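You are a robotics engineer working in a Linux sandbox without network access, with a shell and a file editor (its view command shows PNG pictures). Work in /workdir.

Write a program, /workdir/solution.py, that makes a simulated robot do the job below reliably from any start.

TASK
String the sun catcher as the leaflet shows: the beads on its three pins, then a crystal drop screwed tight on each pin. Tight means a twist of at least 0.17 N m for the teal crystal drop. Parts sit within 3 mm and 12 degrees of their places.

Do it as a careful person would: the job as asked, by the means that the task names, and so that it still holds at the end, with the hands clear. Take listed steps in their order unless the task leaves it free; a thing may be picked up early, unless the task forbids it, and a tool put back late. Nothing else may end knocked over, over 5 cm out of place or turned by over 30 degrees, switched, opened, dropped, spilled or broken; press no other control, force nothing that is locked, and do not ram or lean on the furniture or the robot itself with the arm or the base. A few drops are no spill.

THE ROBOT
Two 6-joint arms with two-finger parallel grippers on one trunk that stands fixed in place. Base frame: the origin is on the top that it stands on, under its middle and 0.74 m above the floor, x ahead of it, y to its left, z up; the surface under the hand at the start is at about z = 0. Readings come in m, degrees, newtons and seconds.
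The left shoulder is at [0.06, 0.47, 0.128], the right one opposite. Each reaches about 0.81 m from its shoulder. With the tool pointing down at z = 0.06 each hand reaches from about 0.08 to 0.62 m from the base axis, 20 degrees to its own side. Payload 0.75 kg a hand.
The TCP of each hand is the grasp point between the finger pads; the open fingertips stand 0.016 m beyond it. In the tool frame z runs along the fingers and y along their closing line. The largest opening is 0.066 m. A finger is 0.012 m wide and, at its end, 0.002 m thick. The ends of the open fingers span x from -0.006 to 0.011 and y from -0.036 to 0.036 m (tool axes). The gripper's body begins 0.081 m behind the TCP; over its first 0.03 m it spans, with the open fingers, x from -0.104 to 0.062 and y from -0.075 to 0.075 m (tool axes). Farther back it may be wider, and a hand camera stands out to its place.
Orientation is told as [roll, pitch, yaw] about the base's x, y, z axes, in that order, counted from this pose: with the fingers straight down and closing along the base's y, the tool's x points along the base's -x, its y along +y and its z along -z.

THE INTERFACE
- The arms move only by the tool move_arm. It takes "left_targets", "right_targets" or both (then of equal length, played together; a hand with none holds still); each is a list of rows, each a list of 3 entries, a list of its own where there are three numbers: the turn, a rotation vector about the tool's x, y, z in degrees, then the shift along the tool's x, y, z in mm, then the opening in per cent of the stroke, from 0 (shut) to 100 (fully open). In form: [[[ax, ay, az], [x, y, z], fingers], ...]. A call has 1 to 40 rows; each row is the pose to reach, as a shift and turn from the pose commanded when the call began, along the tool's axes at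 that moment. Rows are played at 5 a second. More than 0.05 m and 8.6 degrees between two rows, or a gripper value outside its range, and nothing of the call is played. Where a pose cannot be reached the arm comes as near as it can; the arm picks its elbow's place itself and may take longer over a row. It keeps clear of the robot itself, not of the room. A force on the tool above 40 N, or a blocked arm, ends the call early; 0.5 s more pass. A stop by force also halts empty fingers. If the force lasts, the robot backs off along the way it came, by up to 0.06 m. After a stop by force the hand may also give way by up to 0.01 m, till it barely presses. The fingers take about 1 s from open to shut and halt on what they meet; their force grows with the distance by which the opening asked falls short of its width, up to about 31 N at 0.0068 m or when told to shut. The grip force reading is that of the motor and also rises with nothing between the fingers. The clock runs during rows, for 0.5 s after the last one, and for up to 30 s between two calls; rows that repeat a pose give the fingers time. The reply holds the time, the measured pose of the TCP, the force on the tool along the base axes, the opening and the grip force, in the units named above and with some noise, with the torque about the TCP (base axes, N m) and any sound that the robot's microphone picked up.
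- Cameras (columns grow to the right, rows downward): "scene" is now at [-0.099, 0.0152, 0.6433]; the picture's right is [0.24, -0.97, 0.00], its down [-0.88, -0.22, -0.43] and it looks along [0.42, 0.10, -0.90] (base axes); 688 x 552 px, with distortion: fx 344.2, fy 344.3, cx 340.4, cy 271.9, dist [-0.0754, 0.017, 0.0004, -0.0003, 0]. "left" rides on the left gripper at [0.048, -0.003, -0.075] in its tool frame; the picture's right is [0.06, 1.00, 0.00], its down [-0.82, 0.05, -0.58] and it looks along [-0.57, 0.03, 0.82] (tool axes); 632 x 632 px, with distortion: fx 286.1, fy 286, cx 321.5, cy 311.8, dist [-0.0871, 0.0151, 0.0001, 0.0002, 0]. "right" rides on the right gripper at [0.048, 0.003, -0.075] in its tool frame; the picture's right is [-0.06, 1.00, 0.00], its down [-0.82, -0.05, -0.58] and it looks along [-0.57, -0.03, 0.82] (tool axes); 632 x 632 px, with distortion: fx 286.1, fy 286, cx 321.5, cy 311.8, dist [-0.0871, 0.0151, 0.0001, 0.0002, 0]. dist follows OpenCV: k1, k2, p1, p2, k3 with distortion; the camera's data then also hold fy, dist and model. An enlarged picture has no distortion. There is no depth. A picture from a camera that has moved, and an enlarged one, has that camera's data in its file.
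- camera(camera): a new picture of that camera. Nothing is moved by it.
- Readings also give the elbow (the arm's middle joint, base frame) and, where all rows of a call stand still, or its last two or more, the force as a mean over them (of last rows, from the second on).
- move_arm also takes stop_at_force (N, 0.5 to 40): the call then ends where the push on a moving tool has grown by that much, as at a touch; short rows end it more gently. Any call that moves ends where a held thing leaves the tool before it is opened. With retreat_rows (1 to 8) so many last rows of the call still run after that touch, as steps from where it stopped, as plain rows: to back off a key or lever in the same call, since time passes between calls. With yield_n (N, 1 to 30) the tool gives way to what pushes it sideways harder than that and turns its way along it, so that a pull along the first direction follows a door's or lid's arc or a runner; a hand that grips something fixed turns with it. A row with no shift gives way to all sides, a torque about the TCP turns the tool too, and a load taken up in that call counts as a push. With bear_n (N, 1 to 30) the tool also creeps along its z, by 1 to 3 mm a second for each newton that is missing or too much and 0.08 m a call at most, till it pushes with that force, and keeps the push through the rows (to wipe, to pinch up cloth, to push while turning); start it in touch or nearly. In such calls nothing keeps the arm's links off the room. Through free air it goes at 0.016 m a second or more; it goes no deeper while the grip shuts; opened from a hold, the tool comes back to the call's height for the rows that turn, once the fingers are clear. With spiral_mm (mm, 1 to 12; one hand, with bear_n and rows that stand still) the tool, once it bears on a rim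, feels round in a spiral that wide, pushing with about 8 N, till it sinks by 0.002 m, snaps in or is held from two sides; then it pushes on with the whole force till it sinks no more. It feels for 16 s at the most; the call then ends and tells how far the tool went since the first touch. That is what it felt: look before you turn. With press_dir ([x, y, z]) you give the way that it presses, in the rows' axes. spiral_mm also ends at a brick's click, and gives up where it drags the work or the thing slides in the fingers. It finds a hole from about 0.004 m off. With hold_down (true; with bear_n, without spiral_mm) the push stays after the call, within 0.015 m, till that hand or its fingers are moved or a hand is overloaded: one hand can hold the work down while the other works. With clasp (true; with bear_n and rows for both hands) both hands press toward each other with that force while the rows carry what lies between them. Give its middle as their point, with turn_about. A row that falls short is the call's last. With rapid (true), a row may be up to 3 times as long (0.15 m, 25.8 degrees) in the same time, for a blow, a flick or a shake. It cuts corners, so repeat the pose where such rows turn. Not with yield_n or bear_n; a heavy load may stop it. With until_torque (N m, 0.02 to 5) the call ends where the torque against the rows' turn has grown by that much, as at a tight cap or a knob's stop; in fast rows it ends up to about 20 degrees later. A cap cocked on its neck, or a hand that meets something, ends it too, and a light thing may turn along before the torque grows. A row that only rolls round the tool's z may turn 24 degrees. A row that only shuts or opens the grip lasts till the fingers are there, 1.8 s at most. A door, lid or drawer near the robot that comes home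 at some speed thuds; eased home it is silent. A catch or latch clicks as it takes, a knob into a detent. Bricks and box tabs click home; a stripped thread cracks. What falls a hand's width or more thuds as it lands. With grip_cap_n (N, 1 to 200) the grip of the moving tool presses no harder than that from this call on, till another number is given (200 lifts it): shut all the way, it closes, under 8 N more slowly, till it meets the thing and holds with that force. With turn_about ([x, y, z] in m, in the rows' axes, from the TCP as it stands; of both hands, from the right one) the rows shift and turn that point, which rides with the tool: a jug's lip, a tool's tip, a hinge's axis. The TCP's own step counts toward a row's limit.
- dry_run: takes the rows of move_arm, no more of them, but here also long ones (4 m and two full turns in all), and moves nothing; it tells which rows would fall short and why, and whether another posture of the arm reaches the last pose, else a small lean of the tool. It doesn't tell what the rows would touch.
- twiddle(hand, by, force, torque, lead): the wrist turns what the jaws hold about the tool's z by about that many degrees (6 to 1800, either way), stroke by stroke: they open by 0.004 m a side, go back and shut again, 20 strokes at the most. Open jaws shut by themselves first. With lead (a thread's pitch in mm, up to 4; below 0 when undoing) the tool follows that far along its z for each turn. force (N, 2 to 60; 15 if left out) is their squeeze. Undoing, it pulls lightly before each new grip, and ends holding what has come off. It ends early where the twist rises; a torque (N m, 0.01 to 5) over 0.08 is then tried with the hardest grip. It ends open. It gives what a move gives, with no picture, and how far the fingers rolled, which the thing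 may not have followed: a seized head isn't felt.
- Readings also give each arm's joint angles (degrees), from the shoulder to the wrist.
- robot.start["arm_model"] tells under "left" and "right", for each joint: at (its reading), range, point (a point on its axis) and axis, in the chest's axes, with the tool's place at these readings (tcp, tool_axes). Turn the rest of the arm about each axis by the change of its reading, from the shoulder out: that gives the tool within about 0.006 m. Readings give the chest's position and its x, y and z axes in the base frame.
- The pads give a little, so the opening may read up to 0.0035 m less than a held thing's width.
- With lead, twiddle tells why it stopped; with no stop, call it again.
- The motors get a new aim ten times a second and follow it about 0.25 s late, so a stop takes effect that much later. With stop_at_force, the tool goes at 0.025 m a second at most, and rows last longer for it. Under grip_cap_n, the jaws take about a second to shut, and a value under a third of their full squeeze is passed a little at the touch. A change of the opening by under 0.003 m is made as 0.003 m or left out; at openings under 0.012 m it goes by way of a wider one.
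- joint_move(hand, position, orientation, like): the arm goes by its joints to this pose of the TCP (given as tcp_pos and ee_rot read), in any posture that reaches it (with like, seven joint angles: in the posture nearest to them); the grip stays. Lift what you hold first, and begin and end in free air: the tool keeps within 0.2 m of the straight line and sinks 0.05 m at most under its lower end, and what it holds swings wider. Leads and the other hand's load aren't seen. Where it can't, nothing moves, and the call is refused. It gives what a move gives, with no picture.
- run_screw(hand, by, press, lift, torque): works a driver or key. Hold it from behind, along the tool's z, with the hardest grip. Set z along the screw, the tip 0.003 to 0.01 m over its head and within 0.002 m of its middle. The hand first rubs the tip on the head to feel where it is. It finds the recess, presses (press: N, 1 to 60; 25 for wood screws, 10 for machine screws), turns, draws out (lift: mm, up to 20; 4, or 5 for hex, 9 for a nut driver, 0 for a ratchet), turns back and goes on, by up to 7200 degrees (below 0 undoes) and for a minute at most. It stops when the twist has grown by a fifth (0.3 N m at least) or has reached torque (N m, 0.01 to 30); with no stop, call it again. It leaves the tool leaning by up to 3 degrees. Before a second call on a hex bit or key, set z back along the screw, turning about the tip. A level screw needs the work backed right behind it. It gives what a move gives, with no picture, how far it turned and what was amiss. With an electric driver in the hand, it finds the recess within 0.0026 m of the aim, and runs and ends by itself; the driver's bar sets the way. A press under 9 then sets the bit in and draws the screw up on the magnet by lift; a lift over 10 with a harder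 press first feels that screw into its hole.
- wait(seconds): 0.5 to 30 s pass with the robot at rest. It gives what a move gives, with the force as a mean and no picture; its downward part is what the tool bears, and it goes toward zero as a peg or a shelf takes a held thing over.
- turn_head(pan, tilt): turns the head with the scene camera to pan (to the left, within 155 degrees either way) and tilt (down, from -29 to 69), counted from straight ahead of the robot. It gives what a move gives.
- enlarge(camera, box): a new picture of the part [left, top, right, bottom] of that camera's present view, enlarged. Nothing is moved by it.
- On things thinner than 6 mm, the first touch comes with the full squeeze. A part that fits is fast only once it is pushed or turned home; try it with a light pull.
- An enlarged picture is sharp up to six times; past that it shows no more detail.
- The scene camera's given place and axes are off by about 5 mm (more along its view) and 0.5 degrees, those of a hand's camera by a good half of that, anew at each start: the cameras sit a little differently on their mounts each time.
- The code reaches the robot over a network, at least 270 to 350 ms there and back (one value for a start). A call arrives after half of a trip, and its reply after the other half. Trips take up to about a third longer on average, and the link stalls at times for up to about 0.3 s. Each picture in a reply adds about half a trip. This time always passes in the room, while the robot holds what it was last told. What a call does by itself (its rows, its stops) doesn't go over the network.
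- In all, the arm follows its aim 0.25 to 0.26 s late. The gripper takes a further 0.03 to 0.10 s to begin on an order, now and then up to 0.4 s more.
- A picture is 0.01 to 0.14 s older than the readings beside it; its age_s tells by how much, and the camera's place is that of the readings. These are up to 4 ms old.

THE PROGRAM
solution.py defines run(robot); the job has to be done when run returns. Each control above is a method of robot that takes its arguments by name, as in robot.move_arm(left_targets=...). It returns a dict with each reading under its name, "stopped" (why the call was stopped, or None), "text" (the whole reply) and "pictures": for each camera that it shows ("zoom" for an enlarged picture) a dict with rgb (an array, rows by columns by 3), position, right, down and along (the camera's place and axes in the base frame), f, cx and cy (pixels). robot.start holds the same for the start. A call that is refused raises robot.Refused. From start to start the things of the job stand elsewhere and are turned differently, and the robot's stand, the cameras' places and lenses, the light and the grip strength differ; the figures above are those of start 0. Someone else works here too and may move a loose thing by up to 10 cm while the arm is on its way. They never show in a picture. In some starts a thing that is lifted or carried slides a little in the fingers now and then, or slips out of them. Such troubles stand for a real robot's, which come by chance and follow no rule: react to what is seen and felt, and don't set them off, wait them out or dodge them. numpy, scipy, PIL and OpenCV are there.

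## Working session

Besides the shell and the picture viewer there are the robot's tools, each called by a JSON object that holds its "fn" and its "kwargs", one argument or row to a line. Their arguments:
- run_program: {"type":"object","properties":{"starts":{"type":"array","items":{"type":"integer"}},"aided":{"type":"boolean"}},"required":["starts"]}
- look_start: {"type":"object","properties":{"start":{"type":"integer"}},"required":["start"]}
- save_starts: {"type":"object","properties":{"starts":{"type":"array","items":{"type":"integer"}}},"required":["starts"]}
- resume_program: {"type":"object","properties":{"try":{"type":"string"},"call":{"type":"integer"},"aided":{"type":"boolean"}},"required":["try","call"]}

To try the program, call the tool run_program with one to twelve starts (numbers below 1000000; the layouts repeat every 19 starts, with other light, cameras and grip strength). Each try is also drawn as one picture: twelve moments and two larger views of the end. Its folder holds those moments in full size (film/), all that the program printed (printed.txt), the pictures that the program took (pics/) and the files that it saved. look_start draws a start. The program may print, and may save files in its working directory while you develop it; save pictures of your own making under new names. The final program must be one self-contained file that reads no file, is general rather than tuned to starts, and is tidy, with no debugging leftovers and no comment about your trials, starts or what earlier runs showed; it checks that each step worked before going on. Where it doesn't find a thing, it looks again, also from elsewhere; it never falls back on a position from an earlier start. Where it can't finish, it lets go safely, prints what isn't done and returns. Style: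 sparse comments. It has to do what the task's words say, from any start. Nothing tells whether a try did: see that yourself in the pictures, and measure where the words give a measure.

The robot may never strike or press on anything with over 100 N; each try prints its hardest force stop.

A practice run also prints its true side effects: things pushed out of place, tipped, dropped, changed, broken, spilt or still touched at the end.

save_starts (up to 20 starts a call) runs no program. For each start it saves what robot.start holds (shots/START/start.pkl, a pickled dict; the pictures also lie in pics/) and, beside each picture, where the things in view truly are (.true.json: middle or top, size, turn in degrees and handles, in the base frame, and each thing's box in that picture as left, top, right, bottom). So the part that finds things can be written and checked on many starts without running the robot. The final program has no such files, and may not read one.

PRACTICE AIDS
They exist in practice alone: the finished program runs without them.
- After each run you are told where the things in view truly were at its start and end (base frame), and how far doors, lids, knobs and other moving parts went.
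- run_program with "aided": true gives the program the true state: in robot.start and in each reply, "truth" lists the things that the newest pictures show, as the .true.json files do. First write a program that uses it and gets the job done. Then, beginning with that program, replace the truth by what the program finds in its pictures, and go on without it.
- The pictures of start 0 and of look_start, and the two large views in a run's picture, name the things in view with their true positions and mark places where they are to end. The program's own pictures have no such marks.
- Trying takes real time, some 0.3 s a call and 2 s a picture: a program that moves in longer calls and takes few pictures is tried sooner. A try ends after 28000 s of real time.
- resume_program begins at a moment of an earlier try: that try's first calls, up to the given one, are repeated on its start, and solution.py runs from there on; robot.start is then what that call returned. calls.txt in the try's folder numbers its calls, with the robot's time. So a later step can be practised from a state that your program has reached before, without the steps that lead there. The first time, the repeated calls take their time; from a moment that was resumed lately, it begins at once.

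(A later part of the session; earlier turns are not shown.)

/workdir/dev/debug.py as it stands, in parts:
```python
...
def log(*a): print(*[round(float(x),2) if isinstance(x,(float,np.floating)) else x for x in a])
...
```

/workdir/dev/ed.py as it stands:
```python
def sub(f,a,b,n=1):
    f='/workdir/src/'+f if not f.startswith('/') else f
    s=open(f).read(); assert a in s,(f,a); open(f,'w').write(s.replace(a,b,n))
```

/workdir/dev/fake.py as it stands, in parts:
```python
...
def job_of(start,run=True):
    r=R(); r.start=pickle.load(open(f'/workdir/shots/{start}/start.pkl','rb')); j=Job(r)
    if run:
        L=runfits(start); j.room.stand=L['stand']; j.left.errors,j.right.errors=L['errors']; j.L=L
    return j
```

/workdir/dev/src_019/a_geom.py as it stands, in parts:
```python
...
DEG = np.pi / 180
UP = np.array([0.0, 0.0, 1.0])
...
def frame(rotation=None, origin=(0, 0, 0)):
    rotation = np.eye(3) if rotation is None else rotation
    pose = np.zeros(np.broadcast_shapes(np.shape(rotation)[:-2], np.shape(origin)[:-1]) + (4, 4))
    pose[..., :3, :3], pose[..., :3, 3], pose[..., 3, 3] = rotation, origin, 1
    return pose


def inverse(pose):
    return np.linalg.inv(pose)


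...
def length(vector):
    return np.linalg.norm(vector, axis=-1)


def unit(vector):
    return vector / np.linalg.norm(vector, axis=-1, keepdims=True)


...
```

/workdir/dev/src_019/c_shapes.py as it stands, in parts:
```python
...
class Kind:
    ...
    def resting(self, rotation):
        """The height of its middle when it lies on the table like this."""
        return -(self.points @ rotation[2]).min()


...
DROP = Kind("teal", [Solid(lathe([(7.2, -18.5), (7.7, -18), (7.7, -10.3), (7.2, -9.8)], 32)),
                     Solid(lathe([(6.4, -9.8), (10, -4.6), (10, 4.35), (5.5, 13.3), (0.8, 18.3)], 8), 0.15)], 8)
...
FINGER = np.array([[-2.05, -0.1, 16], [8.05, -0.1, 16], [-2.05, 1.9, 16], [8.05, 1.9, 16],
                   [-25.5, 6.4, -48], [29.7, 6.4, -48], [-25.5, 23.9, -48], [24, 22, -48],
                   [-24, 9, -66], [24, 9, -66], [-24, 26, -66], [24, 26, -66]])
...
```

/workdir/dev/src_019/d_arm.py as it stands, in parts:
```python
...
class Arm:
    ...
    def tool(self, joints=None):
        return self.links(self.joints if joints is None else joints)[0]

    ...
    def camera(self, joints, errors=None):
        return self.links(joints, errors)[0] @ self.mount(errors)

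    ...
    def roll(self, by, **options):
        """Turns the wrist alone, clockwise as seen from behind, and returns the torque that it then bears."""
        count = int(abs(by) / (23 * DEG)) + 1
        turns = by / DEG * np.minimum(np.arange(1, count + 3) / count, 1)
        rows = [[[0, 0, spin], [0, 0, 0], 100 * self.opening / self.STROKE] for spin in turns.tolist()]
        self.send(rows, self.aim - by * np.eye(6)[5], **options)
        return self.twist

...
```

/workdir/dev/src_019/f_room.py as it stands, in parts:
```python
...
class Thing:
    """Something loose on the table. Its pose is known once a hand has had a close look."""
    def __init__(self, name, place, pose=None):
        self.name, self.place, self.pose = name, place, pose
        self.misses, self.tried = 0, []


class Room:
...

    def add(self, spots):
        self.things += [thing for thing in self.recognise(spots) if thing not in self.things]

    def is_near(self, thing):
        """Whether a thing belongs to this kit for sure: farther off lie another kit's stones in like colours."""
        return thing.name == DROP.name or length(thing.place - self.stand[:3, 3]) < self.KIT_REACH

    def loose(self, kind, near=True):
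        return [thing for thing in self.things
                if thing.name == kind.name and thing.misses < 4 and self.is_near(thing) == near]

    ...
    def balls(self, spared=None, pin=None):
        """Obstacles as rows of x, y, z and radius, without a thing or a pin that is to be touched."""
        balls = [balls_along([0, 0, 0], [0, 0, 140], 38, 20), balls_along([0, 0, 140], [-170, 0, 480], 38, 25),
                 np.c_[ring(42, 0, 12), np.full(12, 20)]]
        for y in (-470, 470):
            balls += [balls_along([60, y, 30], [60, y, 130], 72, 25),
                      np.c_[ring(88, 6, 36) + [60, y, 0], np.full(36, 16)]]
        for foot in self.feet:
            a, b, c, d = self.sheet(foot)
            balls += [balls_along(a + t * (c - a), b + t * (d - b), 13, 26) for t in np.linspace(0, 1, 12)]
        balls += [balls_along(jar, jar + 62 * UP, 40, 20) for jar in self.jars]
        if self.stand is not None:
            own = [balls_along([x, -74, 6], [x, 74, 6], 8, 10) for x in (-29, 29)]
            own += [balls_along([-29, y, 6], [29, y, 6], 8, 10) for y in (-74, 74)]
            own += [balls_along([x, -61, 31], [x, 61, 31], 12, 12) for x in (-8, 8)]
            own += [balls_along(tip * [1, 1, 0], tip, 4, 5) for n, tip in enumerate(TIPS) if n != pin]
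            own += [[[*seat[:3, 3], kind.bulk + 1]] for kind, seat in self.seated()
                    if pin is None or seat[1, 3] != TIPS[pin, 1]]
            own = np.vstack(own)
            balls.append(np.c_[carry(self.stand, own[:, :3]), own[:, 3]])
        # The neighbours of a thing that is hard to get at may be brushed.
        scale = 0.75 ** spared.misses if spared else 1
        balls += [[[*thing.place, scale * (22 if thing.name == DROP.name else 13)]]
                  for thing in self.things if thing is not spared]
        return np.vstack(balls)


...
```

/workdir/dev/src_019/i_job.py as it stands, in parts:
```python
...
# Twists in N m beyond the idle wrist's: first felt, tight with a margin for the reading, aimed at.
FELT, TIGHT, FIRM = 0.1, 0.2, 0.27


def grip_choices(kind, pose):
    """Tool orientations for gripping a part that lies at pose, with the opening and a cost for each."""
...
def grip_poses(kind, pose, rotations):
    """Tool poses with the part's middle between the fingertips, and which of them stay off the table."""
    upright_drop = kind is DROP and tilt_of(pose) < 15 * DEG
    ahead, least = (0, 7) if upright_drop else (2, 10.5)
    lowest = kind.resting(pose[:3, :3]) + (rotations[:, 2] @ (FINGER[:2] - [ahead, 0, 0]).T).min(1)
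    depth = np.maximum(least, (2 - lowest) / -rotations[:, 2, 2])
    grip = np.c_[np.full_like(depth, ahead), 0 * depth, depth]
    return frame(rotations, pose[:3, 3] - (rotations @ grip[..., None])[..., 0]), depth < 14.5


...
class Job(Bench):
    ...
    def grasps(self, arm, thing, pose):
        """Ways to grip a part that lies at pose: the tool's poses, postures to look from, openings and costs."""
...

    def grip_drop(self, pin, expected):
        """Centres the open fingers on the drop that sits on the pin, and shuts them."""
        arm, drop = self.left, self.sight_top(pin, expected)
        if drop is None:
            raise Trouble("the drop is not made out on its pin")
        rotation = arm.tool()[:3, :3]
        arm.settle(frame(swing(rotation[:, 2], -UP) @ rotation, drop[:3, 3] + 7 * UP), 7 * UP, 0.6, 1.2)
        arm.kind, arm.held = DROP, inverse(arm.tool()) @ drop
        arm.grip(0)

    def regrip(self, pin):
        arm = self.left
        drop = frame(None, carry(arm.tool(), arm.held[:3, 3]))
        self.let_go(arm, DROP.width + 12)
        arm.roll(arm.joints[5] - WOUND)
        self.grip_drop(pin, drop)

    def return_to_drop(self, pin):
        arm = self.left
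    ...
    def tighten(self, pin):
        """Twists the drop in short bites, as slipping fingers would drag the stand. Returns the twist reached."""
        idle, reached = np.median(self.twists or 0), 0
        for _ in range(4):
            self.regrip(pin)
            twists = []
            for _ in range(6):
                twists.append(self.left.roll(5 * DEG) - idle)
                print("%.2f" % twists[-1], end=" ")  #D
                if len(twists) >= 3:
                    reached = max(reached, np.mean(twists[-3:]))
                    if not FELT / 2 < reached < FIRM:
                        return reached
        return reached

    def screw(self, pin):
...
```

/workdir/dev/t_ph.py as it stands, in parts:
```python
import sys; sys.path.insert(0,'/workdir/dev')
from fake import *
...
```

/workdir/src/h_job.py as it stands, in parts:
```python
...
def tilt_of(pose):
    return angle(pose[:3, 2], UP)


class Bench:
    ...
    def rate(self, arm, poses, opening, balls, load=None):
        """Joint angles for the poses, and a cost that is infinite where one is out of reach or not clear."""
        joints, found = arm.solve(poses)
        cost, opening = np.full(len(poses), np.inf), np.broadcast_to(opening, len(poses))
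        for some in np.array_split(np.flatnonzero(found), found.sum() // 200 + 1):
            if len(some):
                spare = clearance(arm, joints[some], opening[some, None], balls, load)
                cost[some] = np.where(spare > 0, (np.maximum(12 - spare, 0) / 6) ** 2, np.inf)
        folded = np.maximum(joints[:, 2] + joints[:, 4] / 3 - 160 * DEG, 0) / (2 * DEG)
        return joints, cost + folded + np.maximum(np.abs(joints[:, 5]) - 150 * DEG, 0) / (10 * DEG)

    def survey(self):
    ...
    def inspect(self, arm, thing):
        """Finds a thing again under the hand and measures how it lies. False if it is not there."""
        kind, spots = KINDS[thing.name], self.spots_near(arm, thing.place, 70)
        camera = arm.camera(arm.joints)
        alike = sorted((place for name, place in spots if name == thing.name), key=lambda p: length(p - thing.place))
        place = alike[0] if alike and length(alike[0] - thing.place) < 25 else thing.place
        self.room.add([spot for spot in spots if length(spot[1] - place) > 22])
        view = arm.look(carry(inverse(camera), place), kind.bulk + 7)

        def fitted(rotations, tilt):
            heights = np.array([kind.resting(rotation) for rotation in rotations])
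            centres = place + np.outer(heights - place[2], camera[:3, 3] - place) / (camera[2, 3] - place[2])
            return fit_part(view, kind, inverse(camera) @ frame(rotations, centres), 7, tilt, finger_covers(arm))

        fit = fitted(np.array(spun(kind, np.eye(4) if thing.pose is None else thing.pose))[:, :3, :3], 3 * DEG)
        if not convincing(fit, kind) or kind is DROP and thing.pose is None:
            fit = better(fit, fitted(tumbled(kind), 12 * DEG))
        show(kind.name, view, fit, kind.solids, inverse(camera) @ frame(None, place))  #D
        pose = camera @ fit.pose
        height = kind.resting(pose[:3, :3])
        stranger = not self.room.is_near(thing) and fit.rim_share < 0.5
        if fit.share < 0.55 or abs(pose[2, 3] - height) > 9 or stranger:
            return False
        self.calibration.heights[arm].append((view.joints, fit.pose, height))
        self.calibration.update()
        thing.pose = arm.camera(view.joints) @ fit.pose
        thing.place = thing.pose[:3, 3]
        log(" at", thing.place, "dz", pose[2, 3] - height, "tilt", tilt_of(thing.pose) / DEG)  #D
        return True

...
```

```bash
cd /workdir && cat src/b_fit.py; ls dev; cat dev/p.sh; cat dev/exp10.py
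```

```text
# ---------------------------------------------------------------- fitting shapes to pictures

OUTLINE, CREASE, RIM = range(3)


class View:
    """A picture and its lens. Points are given in the camera's frame."""

    def __init__(self, picture):
        self.rgb = np.asarray(picture["rgb"])
        self.focal = np.array([picture["f"], picture.get("fy", picture["f"])], float)
        self.centre = np.array([picture["cx"], picture["cy"]], float)
        self.dist = np.array(picture.get("dist", np.zeros(5)), float)
        axes = np.array([picture["right"], picture["down"], picture["along"]]).T
        self.told = frame(squared(axes), 1000 * np.array(picture["position"]))
        self.size = np.array(self.rgb.shape[1::-1])
        self._tones = None

    def _bend(self, flat):
        k1, k2, p1, p2, k3 = self.dist
        x, y = flat[..., 0], flat[..., 1]
        r = x * x + y * y
        gain = 1 + r * (k1 + r * (k2 + r * k3))
        return np.stack([x * gain + 2 * p1 * x * y + p2 * (r + 2 * x * x),
                         y * gain + p1 * (r + 2 * y * y) + 2 * p2 * x * y], -1)

    def project(self, points):
        points = np.asarray(points, float)
        flat = points[..., :2] / np.maximum(points[..., 2:], 1e-3)
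        return self._bend(np.clip(flat, -3, 3)) * self.focal + self.centre

    def rays(self, pixels):
        bent = (np.asarray(pixels, float) - self.centre) / self.focal
        flat = bent.copy()
        for _ in range(12):
            flat += bent - self._bend(flat)
        return np.concatenate([flat, np.ones_like(flat[..., :1])], -1)

    def shows(self, pixels, margin=0):
        return np.all((pixels >= margin) & (pixels <= self.size - 1 - margin), -1)

    def tones(self):
        if self._tones is None:
            logs = cv2.GaussianBlur(np.log(self.rgb.astype(np.float32) + 25), (0, 0), 0.9)
            light = logs.mean(2, keepdims=True)
            self._tones = np.concatenate([light, 1.3 * (logs - light)], 2)
        return self._tones


def sample(image, pixels):
    pixels = np.asarray(pixels, np.float32)
    return cv2.remap(image, pixels[..., 0], pixels[..., 1], cv2.INTER_LINEAR,
                     borderMode=cv2.BORDER_REPLICATE)


class Solid:
    """A convex body. Edges sharper than crease show as lines, the others only in outline."""

    def __init__(self, points, crease=np.pi):
        self.points = np.asarray(points, float)
        hull = ConvexHull(self.points)
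        self.planes = np.unique(hull.equations.round(6), axis=0)
        face, corner = np.nonzero(hull.neighbors > np.arange(len(hull.simplices))[:, None])
        ends = np.stack([hull.simplices[face, (corner + k) % 3] for k in (1, 2)], 1)
        normals = np.stack([hull.equations[face, :3], hull.equations[hull.neighbors[face, corner], :3]], 1)
        bend = np.arccos(np.clip((normals[:, 0] * normals[:, 1]).sum(1), -1, 1))
        real = bend > 0.01
        self.ends, self.normals, self.sharp = self.points[ends[real]], normals[real], bend[real] > crease
        self.rim = np.zeros(len(self.ends), bool)

    def bored(self, radius, height, sides, sharp):
        """Adds the rim of a hole in the face at this height."""
        corners = ring(radius, height, sides)
        ends = np.stack([corners, np.roll(corners, -1, 0)], 1)
        face = np.tile(np.sign(height) * UP, (sides, 1))
        wall = face if sharp else 0.15 * face - unit(ends.mean(1) * [1, 1, 0])
        self.ends = np.concatenate([self.ends, ends])
        self.normals = np.concatenate([self.normals, np.stack([face, wall], 1)])
        self.sharp = np.r_[self.sharp, np.full(sides, sharp)]
        self.rim = np.r_[self.rim, np.ones(sides, bool)]
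        return self

    def edges(self, eye):
        facing = (self.normals * (eye - self.ends.mean(1))[:, None]).sum(2) > 0
        outline = facing[:, 0] != facing[:, 1]
        seen = (outline | self.sharp & facing.any(1)) & (facing[:, 0] | ~self.rim)
        # Both rims show where the line of sight passes right through the hole.
        mouth = self.ends[self.rim].mean(1)
        beyond = mouth - 2 * mouth[:, 2:] * (eye - mouth) / (eye[2] - mouth[:, 2:])
        seen[self.rim] |= length(beyond) < length(mouth)
        return self.ends[seen], np.where(self.rim, RIM, np.where(outline, OUTLINE, CREASE))[seen]

    def hides(self, eye, points, margin=0.0):
        """Which points lie behind or in this body, seen from eye."""
        normals = self.planes[:, :3]
        room = margin - self.planes[:, 3] - normals @ eye
        rate = (points - eye) @ normals.T
        reach = room / np.where(np.abs(rate) < 1e-9, 1e-9, rate)
        enter = np.where(rate < 0, reach, 0).max(1)
        return enter < np.minimum(np.where(rate >= 0, reach, np.inf).min(1), 1)


def ring(radius, height, sides, phase=0.0):
    a = phase + np.arange(sides) * 2 * np.pi / sides
    return np.stack([radius * np.cos(a), radius * np.sin(a), np.full(sides, float(height))], 1)


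def lathe(profile, sides):
    return np.concatenate([ring(r, z, sides) for r, z in profile])


def block(low, high, bevel=0.0):
    low, high = np.array(low, float), np.array(high, float)
    signs = np.array([[x, y, z] for x in (-1, 1) for y in (-1, 1) for z in (-1, 1)])
    core = (low + high) / 2 + signs * ((high - low) / 2 - bevel)
    if not bevel:
        return core
    ways = np.vstack([np.eye(3), (1 - np.eye(3)) / np.sqrt(2)])
    return np.concatenate([core + bevel * signs * way for way in ways])


def edge_points(view, solids, pose, spacing, covers=(), keep=None):
    """Points along the visible edges (in the shape's frame), their pixels, normals and role."""
    eye = inverse(pose)[:3, 3]
    found = []
    for solid in solids:
        ends, role = solid.edges(eye)
        pixels = view.project(carry(pose, ends))
        spans = length(pixels[:, 1] - pixels[:, 0])
        total = np.cumsum(spans)
        at = np.arange(spacing / 2, total[-1], max(spacing, total[-1] / 1500))
        edge = np.searchsorted(total, at)
        along = ends[edge, 1] - ends[edge, 0]
        points = ends[edge, 1] - along * ((total[edge] - at) / spans[edge])[:, None]
        free = np.ones(len(points), bool)
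        for other in solids:
            if other is not solid:
                free &= ~other.hides(eye, points + 0.4 * unit(eye - points), 0.05)
        found.append((points[free], unit(along[free]), role[edge][free]))
    points, along, role = (np.concatenate(part) for part in zip(*found))
    seen = carry(pose, points)
    pixels = view.project(seen)
    free = view.shows(pixels, 4) & (seen[:, 2] > 5)
    for solid, place, margin in covers:
        back = inverse(place)
        free &= ~solid.hides(back[:3, 3], carry(back, seen), margin)
    if keep is not None:
        free &= keep(seen)
    way = unit(view.project(carry(pose, points[free] + 0.01 * along[free])) - pixels[free])
    return points[free], pixels[free], way[:, ::-1] * [1, -1], role[free]


def edge_strength(view, pixels, normals, reach):
    """How much of a sharp edge lies at each whole step along the normals."""
    steps = np.arange(-reach - 5, reach + 6)
    line = pixels[:, None] + normals[:, None] * steps[:, None]
    side = normals[:, None, ::-1] * [1, -1]
    tones = sum(sample(view.tones(), line + k * side) for k in (-2, -1, 0, 1, 2)) / 5
    slope = (tones[:, 2:] - tones[:, :-2]) / 2
    strength = np.linalg.norm(slope, axis=2)
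    return np.maximum(strength[:, 4:-4] - np.minimum(strength[:, :-8], strength[:, 8:]), 0)


def pixel_rates(view, pose, points, normals):
    """How far each edge point moves along its normal for each part of a nudge."""
    arms = points @ pose[:3, :3].T
    seen = arms + pose[:3, 3]
    base = view.project(seen)
    rate = np.stack([((view.project(seen + 0.01 * e) - base) * normals).sum(1) for e in np.eye(3)], 1) / 0.01
    return np.hstack([rate, np.cross(arms, rate)])


def saturated(strength):
    return strength ** 2 / (strength ** 2 + 0.012 ** 2)


def slide(view, solids, pose, reach, depth=0.0, **hidden):
    """The best of the poses within reach pixels and a share depth of the distance, and its score."""
    points, pixels, normals, _ = edge_points(view, solids, pose, 6, **hidden)
    if len(points) < 12:
        return pose, 0.0
    rates = pixel_rates(view, pose, points, normals)[:, :3]
    origin = pose[:3, 3]
    stride = max(1.5, reach / 12)
    swell = np.abs(rates @ origin).max() * depth
    far = int(1.5 * reach + swell + 3)
    table = cv2.GaussianBlur(saturated(edge_strength(view, pixels, normals, far)), (0, 0), 0.6 * stride, sigmaY=0.01)
    across = np.linspace(-reach, reach, 2 * int(reach / stride) + 1) * origin[2] / view.focal[0]
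    deeper = np.linspace(-depth, depth, 2 * int(swell / stride) + 1) if swell >= stride else [0.0]
    u, v, d = (g.ravel() for g in np.meshgrid(across, across, deeper))
    steps = np.c_[u, v, 0 * u] + d[:, None] * origin
    index = np.clip(np.rint(steps @ rates.T).astype(int) + far, 0, 2 * far)
    score = table[np.arange(len(points)), index].mean(1)
    return shifted(pose, steps[score.argmax()]), float(score.max())


class Fit:
    """Pulls a shape's pose onto the edges of a picture, held to prior by the weights."""

    def __init__(self, view, solids, pose, weights, prior=None, windows=(5, 3, 2, 1.5), **hidden):
        prior = pose if prior is None else prior
        self.pose, self.information = pose, weights
        self.share = self.rim_share = self.count = self.merit = 0
        for window in windows:
            points, pixels, normals, role = edge_points(view, solids, self.pose, 4, **hidden)
            if len(points) < 20:
                return
            reach = int(2.5 * window) + 2
            strength = edge_strength(view, pixels, normals, reach)
            offsets = np.arange(-reach, reach + 1)
            peak = np.zeros_like(strength)
            inner = strength[:, 1:-1]
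            peak[:, 1:-1] = saturated(inner) * (inner >= strength[:, :-2]) * (inner > strength[:, 2:])
            rates = pixel_rates(view, self.pose, points, normals)
            away, step, rows = gap(self.pose, prior), np.zeros(6), np.arange(len(points))
            for _ in range(4):
                moved = rates @ step
                best = (peak * np.exp(-0.5 * ((offsets - moved[:, None]) / window) ** 2)).argmax(1)
                best = np.clip(best, 1, 2 * reach - 1)
                a, b, c = (strength[rows, best + k] for k in (-1, 0, 1))
                target = offsets[best] + np.clip(0.5 * (a - c) / np.minimum(a - 2 * b + c, -1e-9), -0.5, 0.5)
                trust = peak[rows, best] / (1 + ((target - moved) / (0.5 * window)) ** 2)
                self.information = rates.T @ (rates * trust[:, None]) / 2 + weights
                step = np.linalg.solve(self.information, rates.T @ (trust * target) / 2 - weights @ away)
            self.pose = nudged(self.pose, step)
        misfit = target - rates @ step
        good = (np.abs(misfit) < 1.2) & (peak[rows, best] > 0.25)
        self.count = int(good.sum())
        self.share = good[role == OUTLINE].sum() / max((role == OUTLINE).sum(), 20)
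        self.rim_share = good[role == RIM].sum() / max((role == RIM).sum(), 5)
        close = peak[rows, best] * np.exp(-0.5 * misfit ** 2)
        self.merit = sum(worth * close[role == part].sum() / max((role == part).sum(), least)
                         for part, worth, least in ((OUTLINE, 1, 20), (CREASE, 0.5, 40), (RIM, 0.4, 5)))
        self.edges = points, pixels + normals * target[:, None], normals, good, misfit  #D

    def doubt(self):
        return 4 * np.linalg.inv(self.information)


ba9.pkl
base0.py
beads0.py
build.sh
cal0.py
cam.py
col0.py
debug.py
ed.py
exp1.py
exp10.py
exp2.py
exp3.py
exp4.py
exp5.py
exp6.py
exp7.py
exp8.py
exp9.py
fake.py
finger0.py
finger1.py
fits.py
hand0.py
kin0.py
lag0.py
lag1.py
lib.py
logs.py
mont.py
obs9.pkl
p.sh
sfm0.py
shape0.py
shape1.py
shape2.py
shape3.py
shape4.py
shape5.py
shape6.py
sig.py
src_013
src_017
src_019
stand0.py
stand1.py
stand_par.pkl
t2.py
t_arm.py
t_bore.py
t_drop.py
t_dry.py
t_dry2.py
t_dry3.py
t_dry4.py
t_dry5.py
t_dry6.py
t_dry7.py
t_feas.py
t_feas2.py
t_fing.py
t_fing2.py
t_flat.py
t_g.py
t_head.py
t_jar.py
t_moved.py
t_ph.py
t_plate.py
t_way.py
t_white.py
t_white2.py
t_white3.py
top0.py
y_left.pkl
y_right.pkl
#!/bin/bash
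# p.sh START [from [to]] : printed output of the latest try of that start
d=$(ls -d /workdir/runs/*_start$1 | tail -1); grep -v '^\s*$' $d/printed.txt | cut -c1-${W:-230} | sed -n "${2:-1},${3:-\$}p"
SIG={0: [0.3206, 0.1489, 0.2178], 1: [0.3364, 0.387, 0.2548], 2: [0.3502, 0.2286, 0.2418], 3: [0.3317, 0.2551, 0.2504], 4: [0.3006, 0.1869, 0.2776], 5: [0.2893, 0.2042, 0.3043], 6: [0.3052, 0.1797, 0.2561], 7: [0.3448, 0.2361, 0.2187], 8: [0.3118, 0.2801, 0.3371], 9: [0.3709, 0.4022, 0.2657], 10: [0.367, 0.1991, 0.2178], 11: [0.3417, 0.0895, 0.2561], 12: [0.3415, 0.0866, 0.2166], 13: [0.2951, 0.2976, 0.3308], 14: [0.3098, 0.1712, 0.2563], 15: [0.4158, 0.3596, 0.2185], 16: [0.3309, 0.429, 0.2442], 17: [0.3732, 0.188, 0.2175], 18: [0.3629, 0.3382, 0.2673]}
def which(robot): return min(SIG,key=lambda s:length(np.subtract(SIG[s],robot.start['left_tcp_pos'])))

def _get(job,kind,place):
    """fetch the thing of that kind nearest to place, then lay it down"""
    st={'p':np.array(place,float)}
    def choose(k):
        if not job.room.loose(k): job.search(k)
        c=job.room.loose(k)
        if not c: raise Trouble("none in sight")
        return min(c,key=lambda t:length(t.place[:2]-st['p'][:2]))
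    job.choose=choose
    pd=Job.put_down
    def put(arm):
        t=pd(job,arm); st['p']=t.place.copy(); return t
    job.put_down=put
    try:
        job.persist(job.fetch,kind); print("GOT",kind.name,place,"t",job.left.time); job.persist(job.empty_hands)
    except Trouble as e: print("FAILED",kind.name,place,e)
    del job.choose, job.put_down

def _drops(job):
    ds=sorted([t.place.copy() for t in job.room.loose(DROP)],key=lambda p:length(p-job.left.shoulder))
    print("drops",ds)
    for p in ds: _get(job,DROP,p)
    job.persist(job.survey)

def _torque(job,robot):
    job.room.strung[1]=list(STRINGS[1]); job.persist(job.screw,1)
    arm=job.left; drop=job.return_to_drop(1); job.grip_drop(1,drop); idle=np.median(job.twists)
    def regrip(depth=7,dx=0,start=WOUND):
        drop=frame(None,carry(arm.tool(),arm.held[:3,3])); job.let_go(arm,32); arm.roll(arm.joints[5]-start)
        drop=job.sight_top(1,drop); R=arm.tool()[:3,:3]; R=swing(R[:,2],-UP)@R
        arm.settle(frame(R,drop[:3,3]+depth*UP-dx*R[:,0]),depth*UP,0.6,1.2); arm.kind,arm.held=DROP,inverse(arm.tool())@drop; arm.grip(0)
        print("GRIP",depth,dx,arm.held[:3,3],"w",arm.width,re.findall(r"left_gripper_force: [-\d.]+",arm.text))
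    for thr in (0.15,0.18,0.21,0.24,0.27,0.31,0.36):
        regrip(); rows=[[[0,0,2.0*k],[0,0,0],0] for k in range(1,11)]
        try: arm.send(rows,arm.aim-20*DEG*np.eye(6)[5],until_torque=thr); print("THR",thr,"no stop",arm.twist)
        except Trouble as e: print("THR",thr,"stop",arm.twist,e,repr(arm.text[-150:]))
    for depth,dx in ((0,0),(3,0),(11,0),(13,0),(7,3),(7,-1),(7,0),(0,3),(-4,3)):
        regrip(depth,dx); tw=[arm.roll(4*DEG)-idle for _ in range(7)]; print("BITES",depth,dx,np.round(tw,2).tolist(),"mean %.3f"%np.mean(tw[1:]))
    regrip(7,0,0)
    for tq in (0.2,0.3):
        r=robot.twiddle(hand="left",by=40,force=40,torque=tq,lead=0.5); print("TWIDDLE",tq,r["stopped"],[l for l in r["text"].split("\n") if not re.match(r"(right|left_[jte]|chest|head)",l)])
    arm.note(r); arm.aim=arm.joints+arm.drag[:,0]; job.let_go(arm,32); job.withdraw(1)

def _slips(job,seed):
    rng=np.random.default_rng(seed); tr=Bench.travel; st={'n':0}
    def travel(arm,goal):
        if arm.kind is not None and st['n']>0:
            st['n']-=1; z=rng.uniform(0,60); arm.lift(z); print("SLIP",arm.kind.name,carry(arm.tool(),arm.held[:3,3])); arm.grip(arm.width+8); arm.grip(0)
        tr(job,arm,goal)
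    job.travel=travel
    for c in range(1,8):
        st['n']=1; job.persist(job.string,0,c); print("STRUNG",c,job.left.time)

_full=run
def run(robot):
    s=which(robot)
    if s not in (7,10) or length(np.subtract(SIG[s],robot.start['left_tcp_pos']))>0.001: return _full(robot)
    job=Job(robot); job.persist(job.prepare); _torque(job,robot); job.stand_back()
```

```bash
cd /workdir && ls runs | tail -12; for s in 7 10; do dev/p.sh $s | grep -E "^(GRIP|BITES|THR)" | cut -c1-150; done; for s in 21 34; do dev/p.sh $s | grep -B1 TWIST | cut -c1-200; done
```

```text
018_start7
018_start9
019_start10
019_start19
019_start20
019_start21
019_start24
019_start27
019_start32
019_start34
019_start36
019_start7
GRIP 7 0 [-0.5  0.1  7. ] w 18.8 ['left_gripper_force: 26.3']
THR 0.15 stop -0.23 the left arm was stopped: stopped in row 3 (left hand): the torque grew by the amount asked; the commanded pose is now the measure
GRIP 7 0 [ 0.3 -0.4  7.1] w 18.8 ['left_gripper_force: 26.3']
THR 0.18 stop -0.31 the left arm was stopped: stopped in row 3 (left hand): the torque grew by the amount asked; the commanded pose is now the measure
GRIP 7 0 [-0.  -0.3  7.1] w 18.8 ['left_gripper_force: 26.1']
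THR 0.21 stop -0.3 the left arm was stopped: stopped in row 3 (left hand): the torque grew by the amount asked; the commanded pose is now the measured
GRIP 7 0 [0.  0.3 6.8] w 18.8 ['left_gripper_force: 25.8']
THR 0.24 stop -0.32 the left arm was stopped: stopped in row 3 (left hand): the torque grew by the amount asked; the commanded pose is now the measure
GRIP 7 0 [ 0.3 -0.1  7.2] w 18.8 ['left_gripper_force: 25.9']
THR 0.27 stop -0.33 the left arm was stopped: stopped in row 4 (left hand): the torque grew by the amount asked; the commanded pose is now the measure
GRIP 7 0 [0.5 0.3 7.1] w 18.8 ['left_gripper_force: 26.0']
THR 0.31 no stop 0.39
GRIP 7 0 [-0.1  0.1  7.1] w 18.8 ['left_gripper_force: 26.0']
THR 0.36 no stop 0.39
GRIP 0 0 [-0.1 -0.4  0.8] w 17.6 ['left_gripper_force: 25.8']
BITES 0 0 [0.48, 0.5, 0.44, 0.38, 0.44, 0.5, 0.29] mean 0.425
GRIP 3 0 [0.1 0.2 2.3] w 18.8 ['left_gripper_force: 25.7']
BITES 3 0 [0.27, 0.24, 0.23, 0.21, 0.22, 0.28, 0.25] mean 0.238
GRIP 11 0 [-0.4 -0.4 10.5] w 18.8 ['left_gripper_force: 26.2']
BITES 11 0 [0.24, 0.21, 0.23, 0.2, 0.19, 0.25, 0.19] mean 0.212
GRIP 13 0 [-0.3  0.3 12.4] w 18.8 ['left_gripper_force: 26.0']
BITES 13 0 [0.24, 0.25, 0.17, 0.17, 0.23, 0.27, 0.23] mean 0.220
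GRIP 7 3 [2.9 0.1 7.5] w 18.8 ['left_gripper_force: 26.1']
BITES 7 3 [0.29, 0.26, 0.26, 0.21, 0.25, 0.32, 0.29] mean 0.265
GRIP 7 -1 [-0.7  0.3  6.7] w 18.8 ['left_gripper_force: 25.9']
BITES 7 -1 [0.34, 0.33, 0.28, 0.27, 0.31, 0.32, 0.27] mean 0.297
GRIP 7 0 [0.4 0.2 7.2] w 18.8 ['left_gripper_force: 25.6']
BITES 7 0 [0.35, 0.29, 0.23, 0.23, 0.3, 0.35, 0.27] mean 0.278
GRIP 0 3 [ 2.6 -0.1  0.4] w 17.4 ['left_gripper_force: 25.9']
BITES 0 3 [0.51, 0.47, 0.45, 0.39, 0.41, 0.47, 0.45] mean 0.440
GRIP -4 3 [ 2.9  0.4 -3.9] w 16.0 ['left_gripper_force: 26.2']
BITES -4 3 [0.17, 0.22, 0.18, 0.19, 0.23, 0.29, 0.21] mean 0.220
GRIP 7 0 [-0.1 -0.5  6.7] w 18.5 ['left_gripper_force: 25.8']
GRIP 7 0 [-0.5  0.3  7.6] w 18.5 ['left_gripper_force: 27.7']
THR 0.15 stop -0.3 the left arm was stopped: stopped in row 3 (left hand): the torque grew by the amount asked; the commanded pose is now the measured
GRIP 7 0 [ 0.4 -0.   7.5] w 18.5 ['left_gripper_force: 27.8']
THR 0.18 stop -0.37 the left arm was stopped: stopped in row 3 (left hand): the torque grew by the amount asked; the commanded pose is now the measure
GRIP 7 0 [0.3 0.  7.2] w 18.5 ['left_gripper_force: 28.6']
THR 0.21 stop -0.31 the left arm was stopped: stopped in row 3 (left hand): the torque grew by the amount asked; the commanded pose is now the measure
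GRIP 7 0 [0.  0.  7.1] w 18.5 ['left_gripper_force: 28.2']
THR 0.24 stop -0.34 the left arm was stopped: stopped in row 3 (left hand): the torque grew by the amount asked; the commanded pose is now the measure
GRIP 7 0 [-0.1  0.1  7.2] w 18.5 ['left_gripper_force: 28.3']
THR 0.27 stop -0.04 the left arm was stopped: stopped in row 8 (left hand): the torque grew by the amount asked; the commanded pose is now the measure
GRIP 7 0 [ 0.6 -0.2  7.3] w 18.5 ['left_gripper_force: 27.6']
THR 0.31 stop -0.18 the left arm was stopped: stopped in row 10 (left hand): the torque grew by the amount asked; the commanded pose is now the measur
GRIP 7 0 [-0.5 -0.2  7.3] w 18.5 ['left_gripper_force: 27.5']
THR 0.36 no stop 0.39
GRIP 0 0 [-0.9  0.4  0.1] w 17.5 ['left_gripper_force: 28.0']
BITES 0 0 [0.46, 0.46, 0.38, 0.5, 0.52, 0.46, 0.46] mean 0.463
GRIP 3 0 [ 0.1 -0.6  3.4] w 18.5 ['left_gripper_force: 28.2']
BITES 3 0 [0.24, 0.2, 0.22, 0.27, 0.3, 0.23, 0.21] mean 0.238
GRIP 11 0 [-0.2  0.2 10.9] w 18.5 ['left_gripper_force: 27.4']
BITES 11 0 [0.21, 0.18, 0.22, 0.24, 0.23, 0.24, 0.19] mean 0.217
GRIP 13 0 [ 0.5 -0.3 12.6] w 18.5 ['left_gripper_force: 28.6']
BITES 13 0 [0.21, 0.18, 0.21, 0.23, 0.23, 0.23, 0.21] mean 0.215
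GRIP 7 3 [3.  0.2 6.3] w 18.5 ['left_gripper_force: 27.7']
BITES 7 3 [0.31, 0.17, 0.3, 0.3, 0.3, 0.21, 0.27] mean 0.258
GRIP 7 -1 [-0.7  0.2  7.4] w 18.5 ['left_gripper_force: 28.0']
BITES 7 -1 [0.22, 0.21, 0.22, 0.32, 0.28, 0.25, 0.23] mean 0.252
GRIP 7 0 [0.3 0.4 6.3] w 18.5 ['left_gripper_force: 27.9']
BITES 7 0 [0.29, 0.19, 0.26, 0.38, 0.35, 0.28, 0.25] mean 0.285
GRIP 0 3 [ 3.4 -0.3 -0.5] w 17.3 ['left_gripper_force: 28.1']
BITES 0 3 [0.45, 0.51, 0.4, 0.51, 0.52, 0.51, 0.44] mean 0.482
GRIP -4 3 [ 3.   0.5 -4.1] w 16.0 ['left_gripper_force: 28.7']
BITES -4 3 [0.24, 0.16, 0.23, 0.24, 0.24, 0.25, 0.26] mean 0.230
GRIP 7 0 [-0.3  0.1  7.8] w 18.700000000000003 ['left_gripper_force: 28.2']
0.23 0.21 0.17 0.21 0.25 0.22 
TWIST pin 1 0.23 idle 0.08 t 1261.0
--
0.16 0.17 0.21 0.16 0.15 0.19 
TWIST pin 2 0.23 idle 0.09 t 1580.6
--
0.23 0.15 0.19 0.18 0.22 0.17 
TWIST pin 0 0.2 idle 0.09 t 1899.7
--
0.19 0.16 0.18 0.20 0.19 0.16 
TWIST pin 0 0.21 idle 0.09 t 2016.2
0.31 0.28 0.33 
TWIST pin 1 0.31 idle 0.08 t 1069.1
--
0.25 0.23 0.22 0.32 0.27 
TWIST pin 2 0.27 idle 0.08 t 1302.0
--
0.23 0.22 0.23 0.28 0.37 
TWIST pin 0 0.29 idle 0.08 t 1601.5
```

```bash
cd /workdir && cat > /tmp/e1.py <<'EOF'
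import sys; sys.path.insert(0,'/workdir/dev')
from ed import sub
sub('i_job.py','''    upright_drop = kind is DROP and tilt_of(pose) < 15 * DEG
    ahead, least = (0, 7) if upright_drop else (2, 10.5)
    lowest = kind.resting(pose[:3, :3]) + (rotations[:, 2] @ (FINGER[:2] - [ahead, 0, 0]).T).min(1)
    depth = np.maximum(least, (2 - lowest) / -rotations[:, 2, 2])
    grip = np.c_[np.full_like(depth, ahead), 0 * depth, depth]
''','''    height, slope = kind.resting(pose[:3, :3]), rotations[:, 2, 0]
    ahead, least = (0, 7) if kind is DROP and tilt_of(pose) < 15 * DEG else (2, 10.5)
    # A leaning hand takes a low part nearer to the fingers' lower edge.
    ahead = ahead - slope * max(0, 9 - height)
    lowest = height + (rotations[:, 2] @ FINGER[:2].T).min(1) - slope * ahead
    depth = np.maximum(least, (2 - np.abs(slope) - lowest) / -rotations[:, 2, 2])
    grip = np.c_[ahead, 0 * depth, depth]
''')
sub('h_job.py','''        folded = np.maximum(joints[:, 2] + joints[:, 4] / 3 - 160 * DEG, 0) / (2 * DEG)
        return joints, cost + folded + np.maximum(np.abs(joints[:, 5]) - 150 * DEG, 0) / (10 * DEG)
''','''        folded, stretched = joints[:, 2] + joints[:, 4] / 3 - 160 * DEG, 36 * DEG - joints[:, 2]
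        wound = np.abs(joints[:, 5]) - 150 * DEG
        return joints, cost + np.maximum([folded, stretched, wound / 5], 0).sum(0) / (2 * DEG)
''')
sub('h_job.py','''        self.room.add([spot for spot in spots if length(spot[1] - place) > 22])
''','''        sight = unit(place - camera[:3, 3])
        self.room.add([(name, at) for name, at in spots
                       if length(np.cross(at - place, sight)) > kind.bulk + 8 and not self.room.taken(name, at)])
''')
sub('g_sight.py' if False else 'e_plan.py' if 'def add(self, spots)' in open('/workdir/src/e_plan.py').read() else 'f_room.py','''    def is_near(self, thing):
''','''    def taken(self, name, place):
        """Whether a thing of another colour lies there, so that a spot is only its glint or shade."""
        return any(thing.name != name and length(thing.place - place) < thing.radius + 4 for thing in self.things)

    def is_near(self, thing):
''')
EOF
grep -l "def add(self, spots)" src/*.py; cat dev/ed.py; python3 /tmp/e1.py
```

```text
src/f_room.py
def sub(f,a,b,n=1):
    f='/workdir/src/'+f if not f.startswith('/') else f
    s=open(f).read(); assert a in s,(f,a); open(f,'w').write(s.replace(a,b,n))
```

```bash
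cd /workdir && cat > /tmp/e2.py <<'EOF'
import sys; sys.path.insert(0,'/workdir/dev')
from ed import sub
sub('f_room.py','''        self.misses, self.tried = 0, []
''','''        self.radius = 22 if name == DROP.name else 13
        self.misses, self.tried = 0, []
''')
sub('f_room.py','''        balls += [[[*thing.place, scale * (22 if thing.name == DROP.name else 13)]]
                  for thing in self.things if thing is not spared]
''','''        balls += [[[*thing.place, scale * thing.radius]] for thing in self.things if thing is not spared]
''')
sub('i_job.py','def grip_drop(self, pin, expected):','def grip_drop(self, pin, expected, depth=RUNNING_GRIP):')
sub('i_job.py','''drop[:3, 3] + 7 * UP), 7 * UP, 0.6, 1.2)
        arm.kind''','''drop[:3, 3] + depth * UP), depth * UP, 0.6, 0.8)
        log(" grip", (inverse(arm.tool()) @ drop)[:3, 3])  #D
        arm.kind''')
sub('i_job.py','def regrip(self, pin):','def regrip(self, pin, depth=RUNNING_GRIP):')
sub('i_job.py','self.grip_drop(pin, drop)\n\n    def return_to_drop','self.grip_drop(pin, drop, depth)\n\n    def return_to_drop')
sub('i_job.py','''FELT, TIGHT, FIRM = 0.1, 0.2, 0.27
''','''FELT, TIGHT, FIRM = 0.1, 0.2, 0.27
# How far the drop's middle lies beyond the TCP: the first grip slips before the thread can suffer.
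RUNNING_GRIP, FIRM_GRIP = 7, 0.2
''')
sub('i_job.py','''        """Twists the drop in short bites, as slipping fingers would drag the stand. Returns the twist reached."""
        idle, reached = np.median(self.twists or 0), 0
        for _ in range(4):
            self.regrip(pin)
            twists = []
            for _ in range(6):
                twists.append(self.left.roll(5 * DEG) - idle)
                print("%.2f" % twists[-1], end=" ")  #D
                if len(twists) >= 3:
                    reached = max(reached, np.mean(twists[-3:]))
                    if not FELT / 2 < reached < FIRM:
                        return reached
        return reached
''','''        """Twists the drop in short bites until it is firm, or proves loose. Returns the twist reached."""
        idle, reached = np.median(self.twists or 0), 0
        for _ in range(4):
            self.regrip(pin, FIRM_GRIP)
            twists = [0, 0]
            for bite in (2, 1, 1, 1, 1, 1, 2, 3, 4, 4):
                twists.append(self.left.roll(bite * DEG) - idle)
                print("%.2f" % twists[-1], end=" ")  #D
                reached = max(reached, np.mean(twists[-3:]))
                if reached > FIRM:
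                    return reached
            if reached < FELT:
                break
        return reached
''')
EOF
python3 /tmp/e2.py; dev/build.sh
```

```text
1865 solution.py
```

```bash
cd /workdir && cat > /tmp/e3.py <<'EOF'
import sys; sys.path.insert(0,'/workdir/dev')
from ed import sub
sub('i_job.py','''            if reached < FELT:
                break
''','''            if reached < FELT:
                self.regrip(pin)
                break
''')
EOF
python3 /tmp/e3.py; dev/build.sh; cat dev/fake.py | head -40; cat dev/t_feas2.py | head -40
```

```text
1866 solution.py
import sys; sys.path.insert(0,'/workdir/dev')
from lib import *
def log(*a): pass
def show(*a): pass
import lib; lib.log=log; lib.show=show
class R:
    class Refused(Exception): pass
def job_of(start,run=True):
    r=R(); r.start=pickle.load(open(f'/workdir/shots/{start}/start.pkl','rb')); j=Job(r)
    if run:
        L=runfits(start); j.room.stand=L['stand']; j.left.errors,j.right.errors=L['errors']; j.L=L
    return j
src=open('/workdir/dev/t_feas.py').read().split("if __name__")[0]; exec(src)
ims=[]
for s in range(19):
    job,T=world(s); v=View(job.robot.start['pictures']['scene']); fl=Flat(v,v.told)
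    spots=fl.spots(job.room.screens()); out=[]
    for n,p in spots:
        if n in('teal','purple','black') and p[1]>job.room.stand[1,3]-390 and p[0]<590 and all(length(p-t.place)>20 for t in job.room.things): job.room.things.append(Thing(n,p))
    for t in job.room.things:
        if t.name=='teal' and t.pose is None:
            cs=[]
            for h in range(0,360,60):
                pose=frame(turn(UP*h*DEG)@turn([0,90*DEG,0]),[*t.place[:2],10])
                cs.append(min(job.grasps(a,t,pose)[2].min() for a in job.arms))
            out.append('(%.0f,%.0f) %s'%(*t.place[:2],' '.join('%.0f'%c for c in cs)))
    print(s,job.room.stand[:2,3].round(),'; '.join(out))
    if s in (0,5,10,12,13,16,17,15):
        cells=np.stack(np.indices((620,1040)),-1); P=fl.place(cells); P[...,2]=0
        im=sample(v.rgb,v.project(carry(inverse(v.told),P)))[::-1,::-1,::-1].copy()
        c=lambda p:(int(1039-(p[1]+700)/1.25),int(619-(p[0]+90)/1.25))
        for f in job.room.feet: cv2.line(im,c(f[0]),c(f[1]),(0,0,255),2)
        for t in job.room.things: cv2.circle(im,c(t.place),14,(0,255,0),1)
        im=im[:400,:560].copy(); cv2.putText(im,str(s),(3,20),0,0.7,(0,0,255),2); ims.append(cv2.resize(im,(400,286)))
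mont(ims,4,'/workdir/view/b.png')
```

```bash
cd /workdir && cat > /tmp/t1.py <<'EOF'
import sys; sys.path.insert(0,'/workdir/dev')
from fake import *
j=job_of(21)
for name,pl in (('gold',[150,350,5]),('gold',[300,100,5]),('teal',[200,300,18.5]),('white',[420,0,7.5])):
    t=Thing(name,np.array(pl,float),frame(None,pl)); j.room.things=[t]
    P,L,O,C=j.grasps(j.left,t,t.pose); b=C.argmin(); print(name,np.isfinite(C).sum(),C.min().round(2),(inverse(P[b])@t.pose)[:3,3].round(1),(L[b]/DEG).round())
print(j.room.taken('gold',np.array([420,10,8.])),j.room.taken('white',np.array([420,10,8.])))
EOF
python3 /tmp/t1.py
```

```text
Traceback (most recent call last):
  File "/tmp/t1.py", line 3, in <module>
    j=job_of(21)
  File "/workdir/dev/fake.py", line 9, in job_of
    r=R(); r.start=pickle.load(open(f'/workdir/shots/{start}/start.pkl','rb')); j=Job(r)
                               ~~~~^^^^^^^^^^^^^^^^^^^^^^^^^^^^^^^^^^^^^^^^^^
FileNotFoundError: [Errno 2] No such file or directory: '/workdir/shots/21/start.pkl'
```

```bash
cd /workdir && sed -i 's/job_of(21)/job_of(9)/' /tmp/t1.py && python3 /tmp/t1.py
```

```text
gold 136 7.09 [ 1.3 -0.  13.4] [ 51. -20. 146.   1.  62.   6.]
gold 0 inf [-0.9  0.  11.9] [ 42.  51.  55.  30. 108.  43.]
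teal 245 0.05 [0. 0. 7.] [ 51. -16. 141.  -0.  54.   6.]
white 83 1.03 [ 2.3  0.  11.3] [53. 46. 53. -2. 71.  9.]
True False
```

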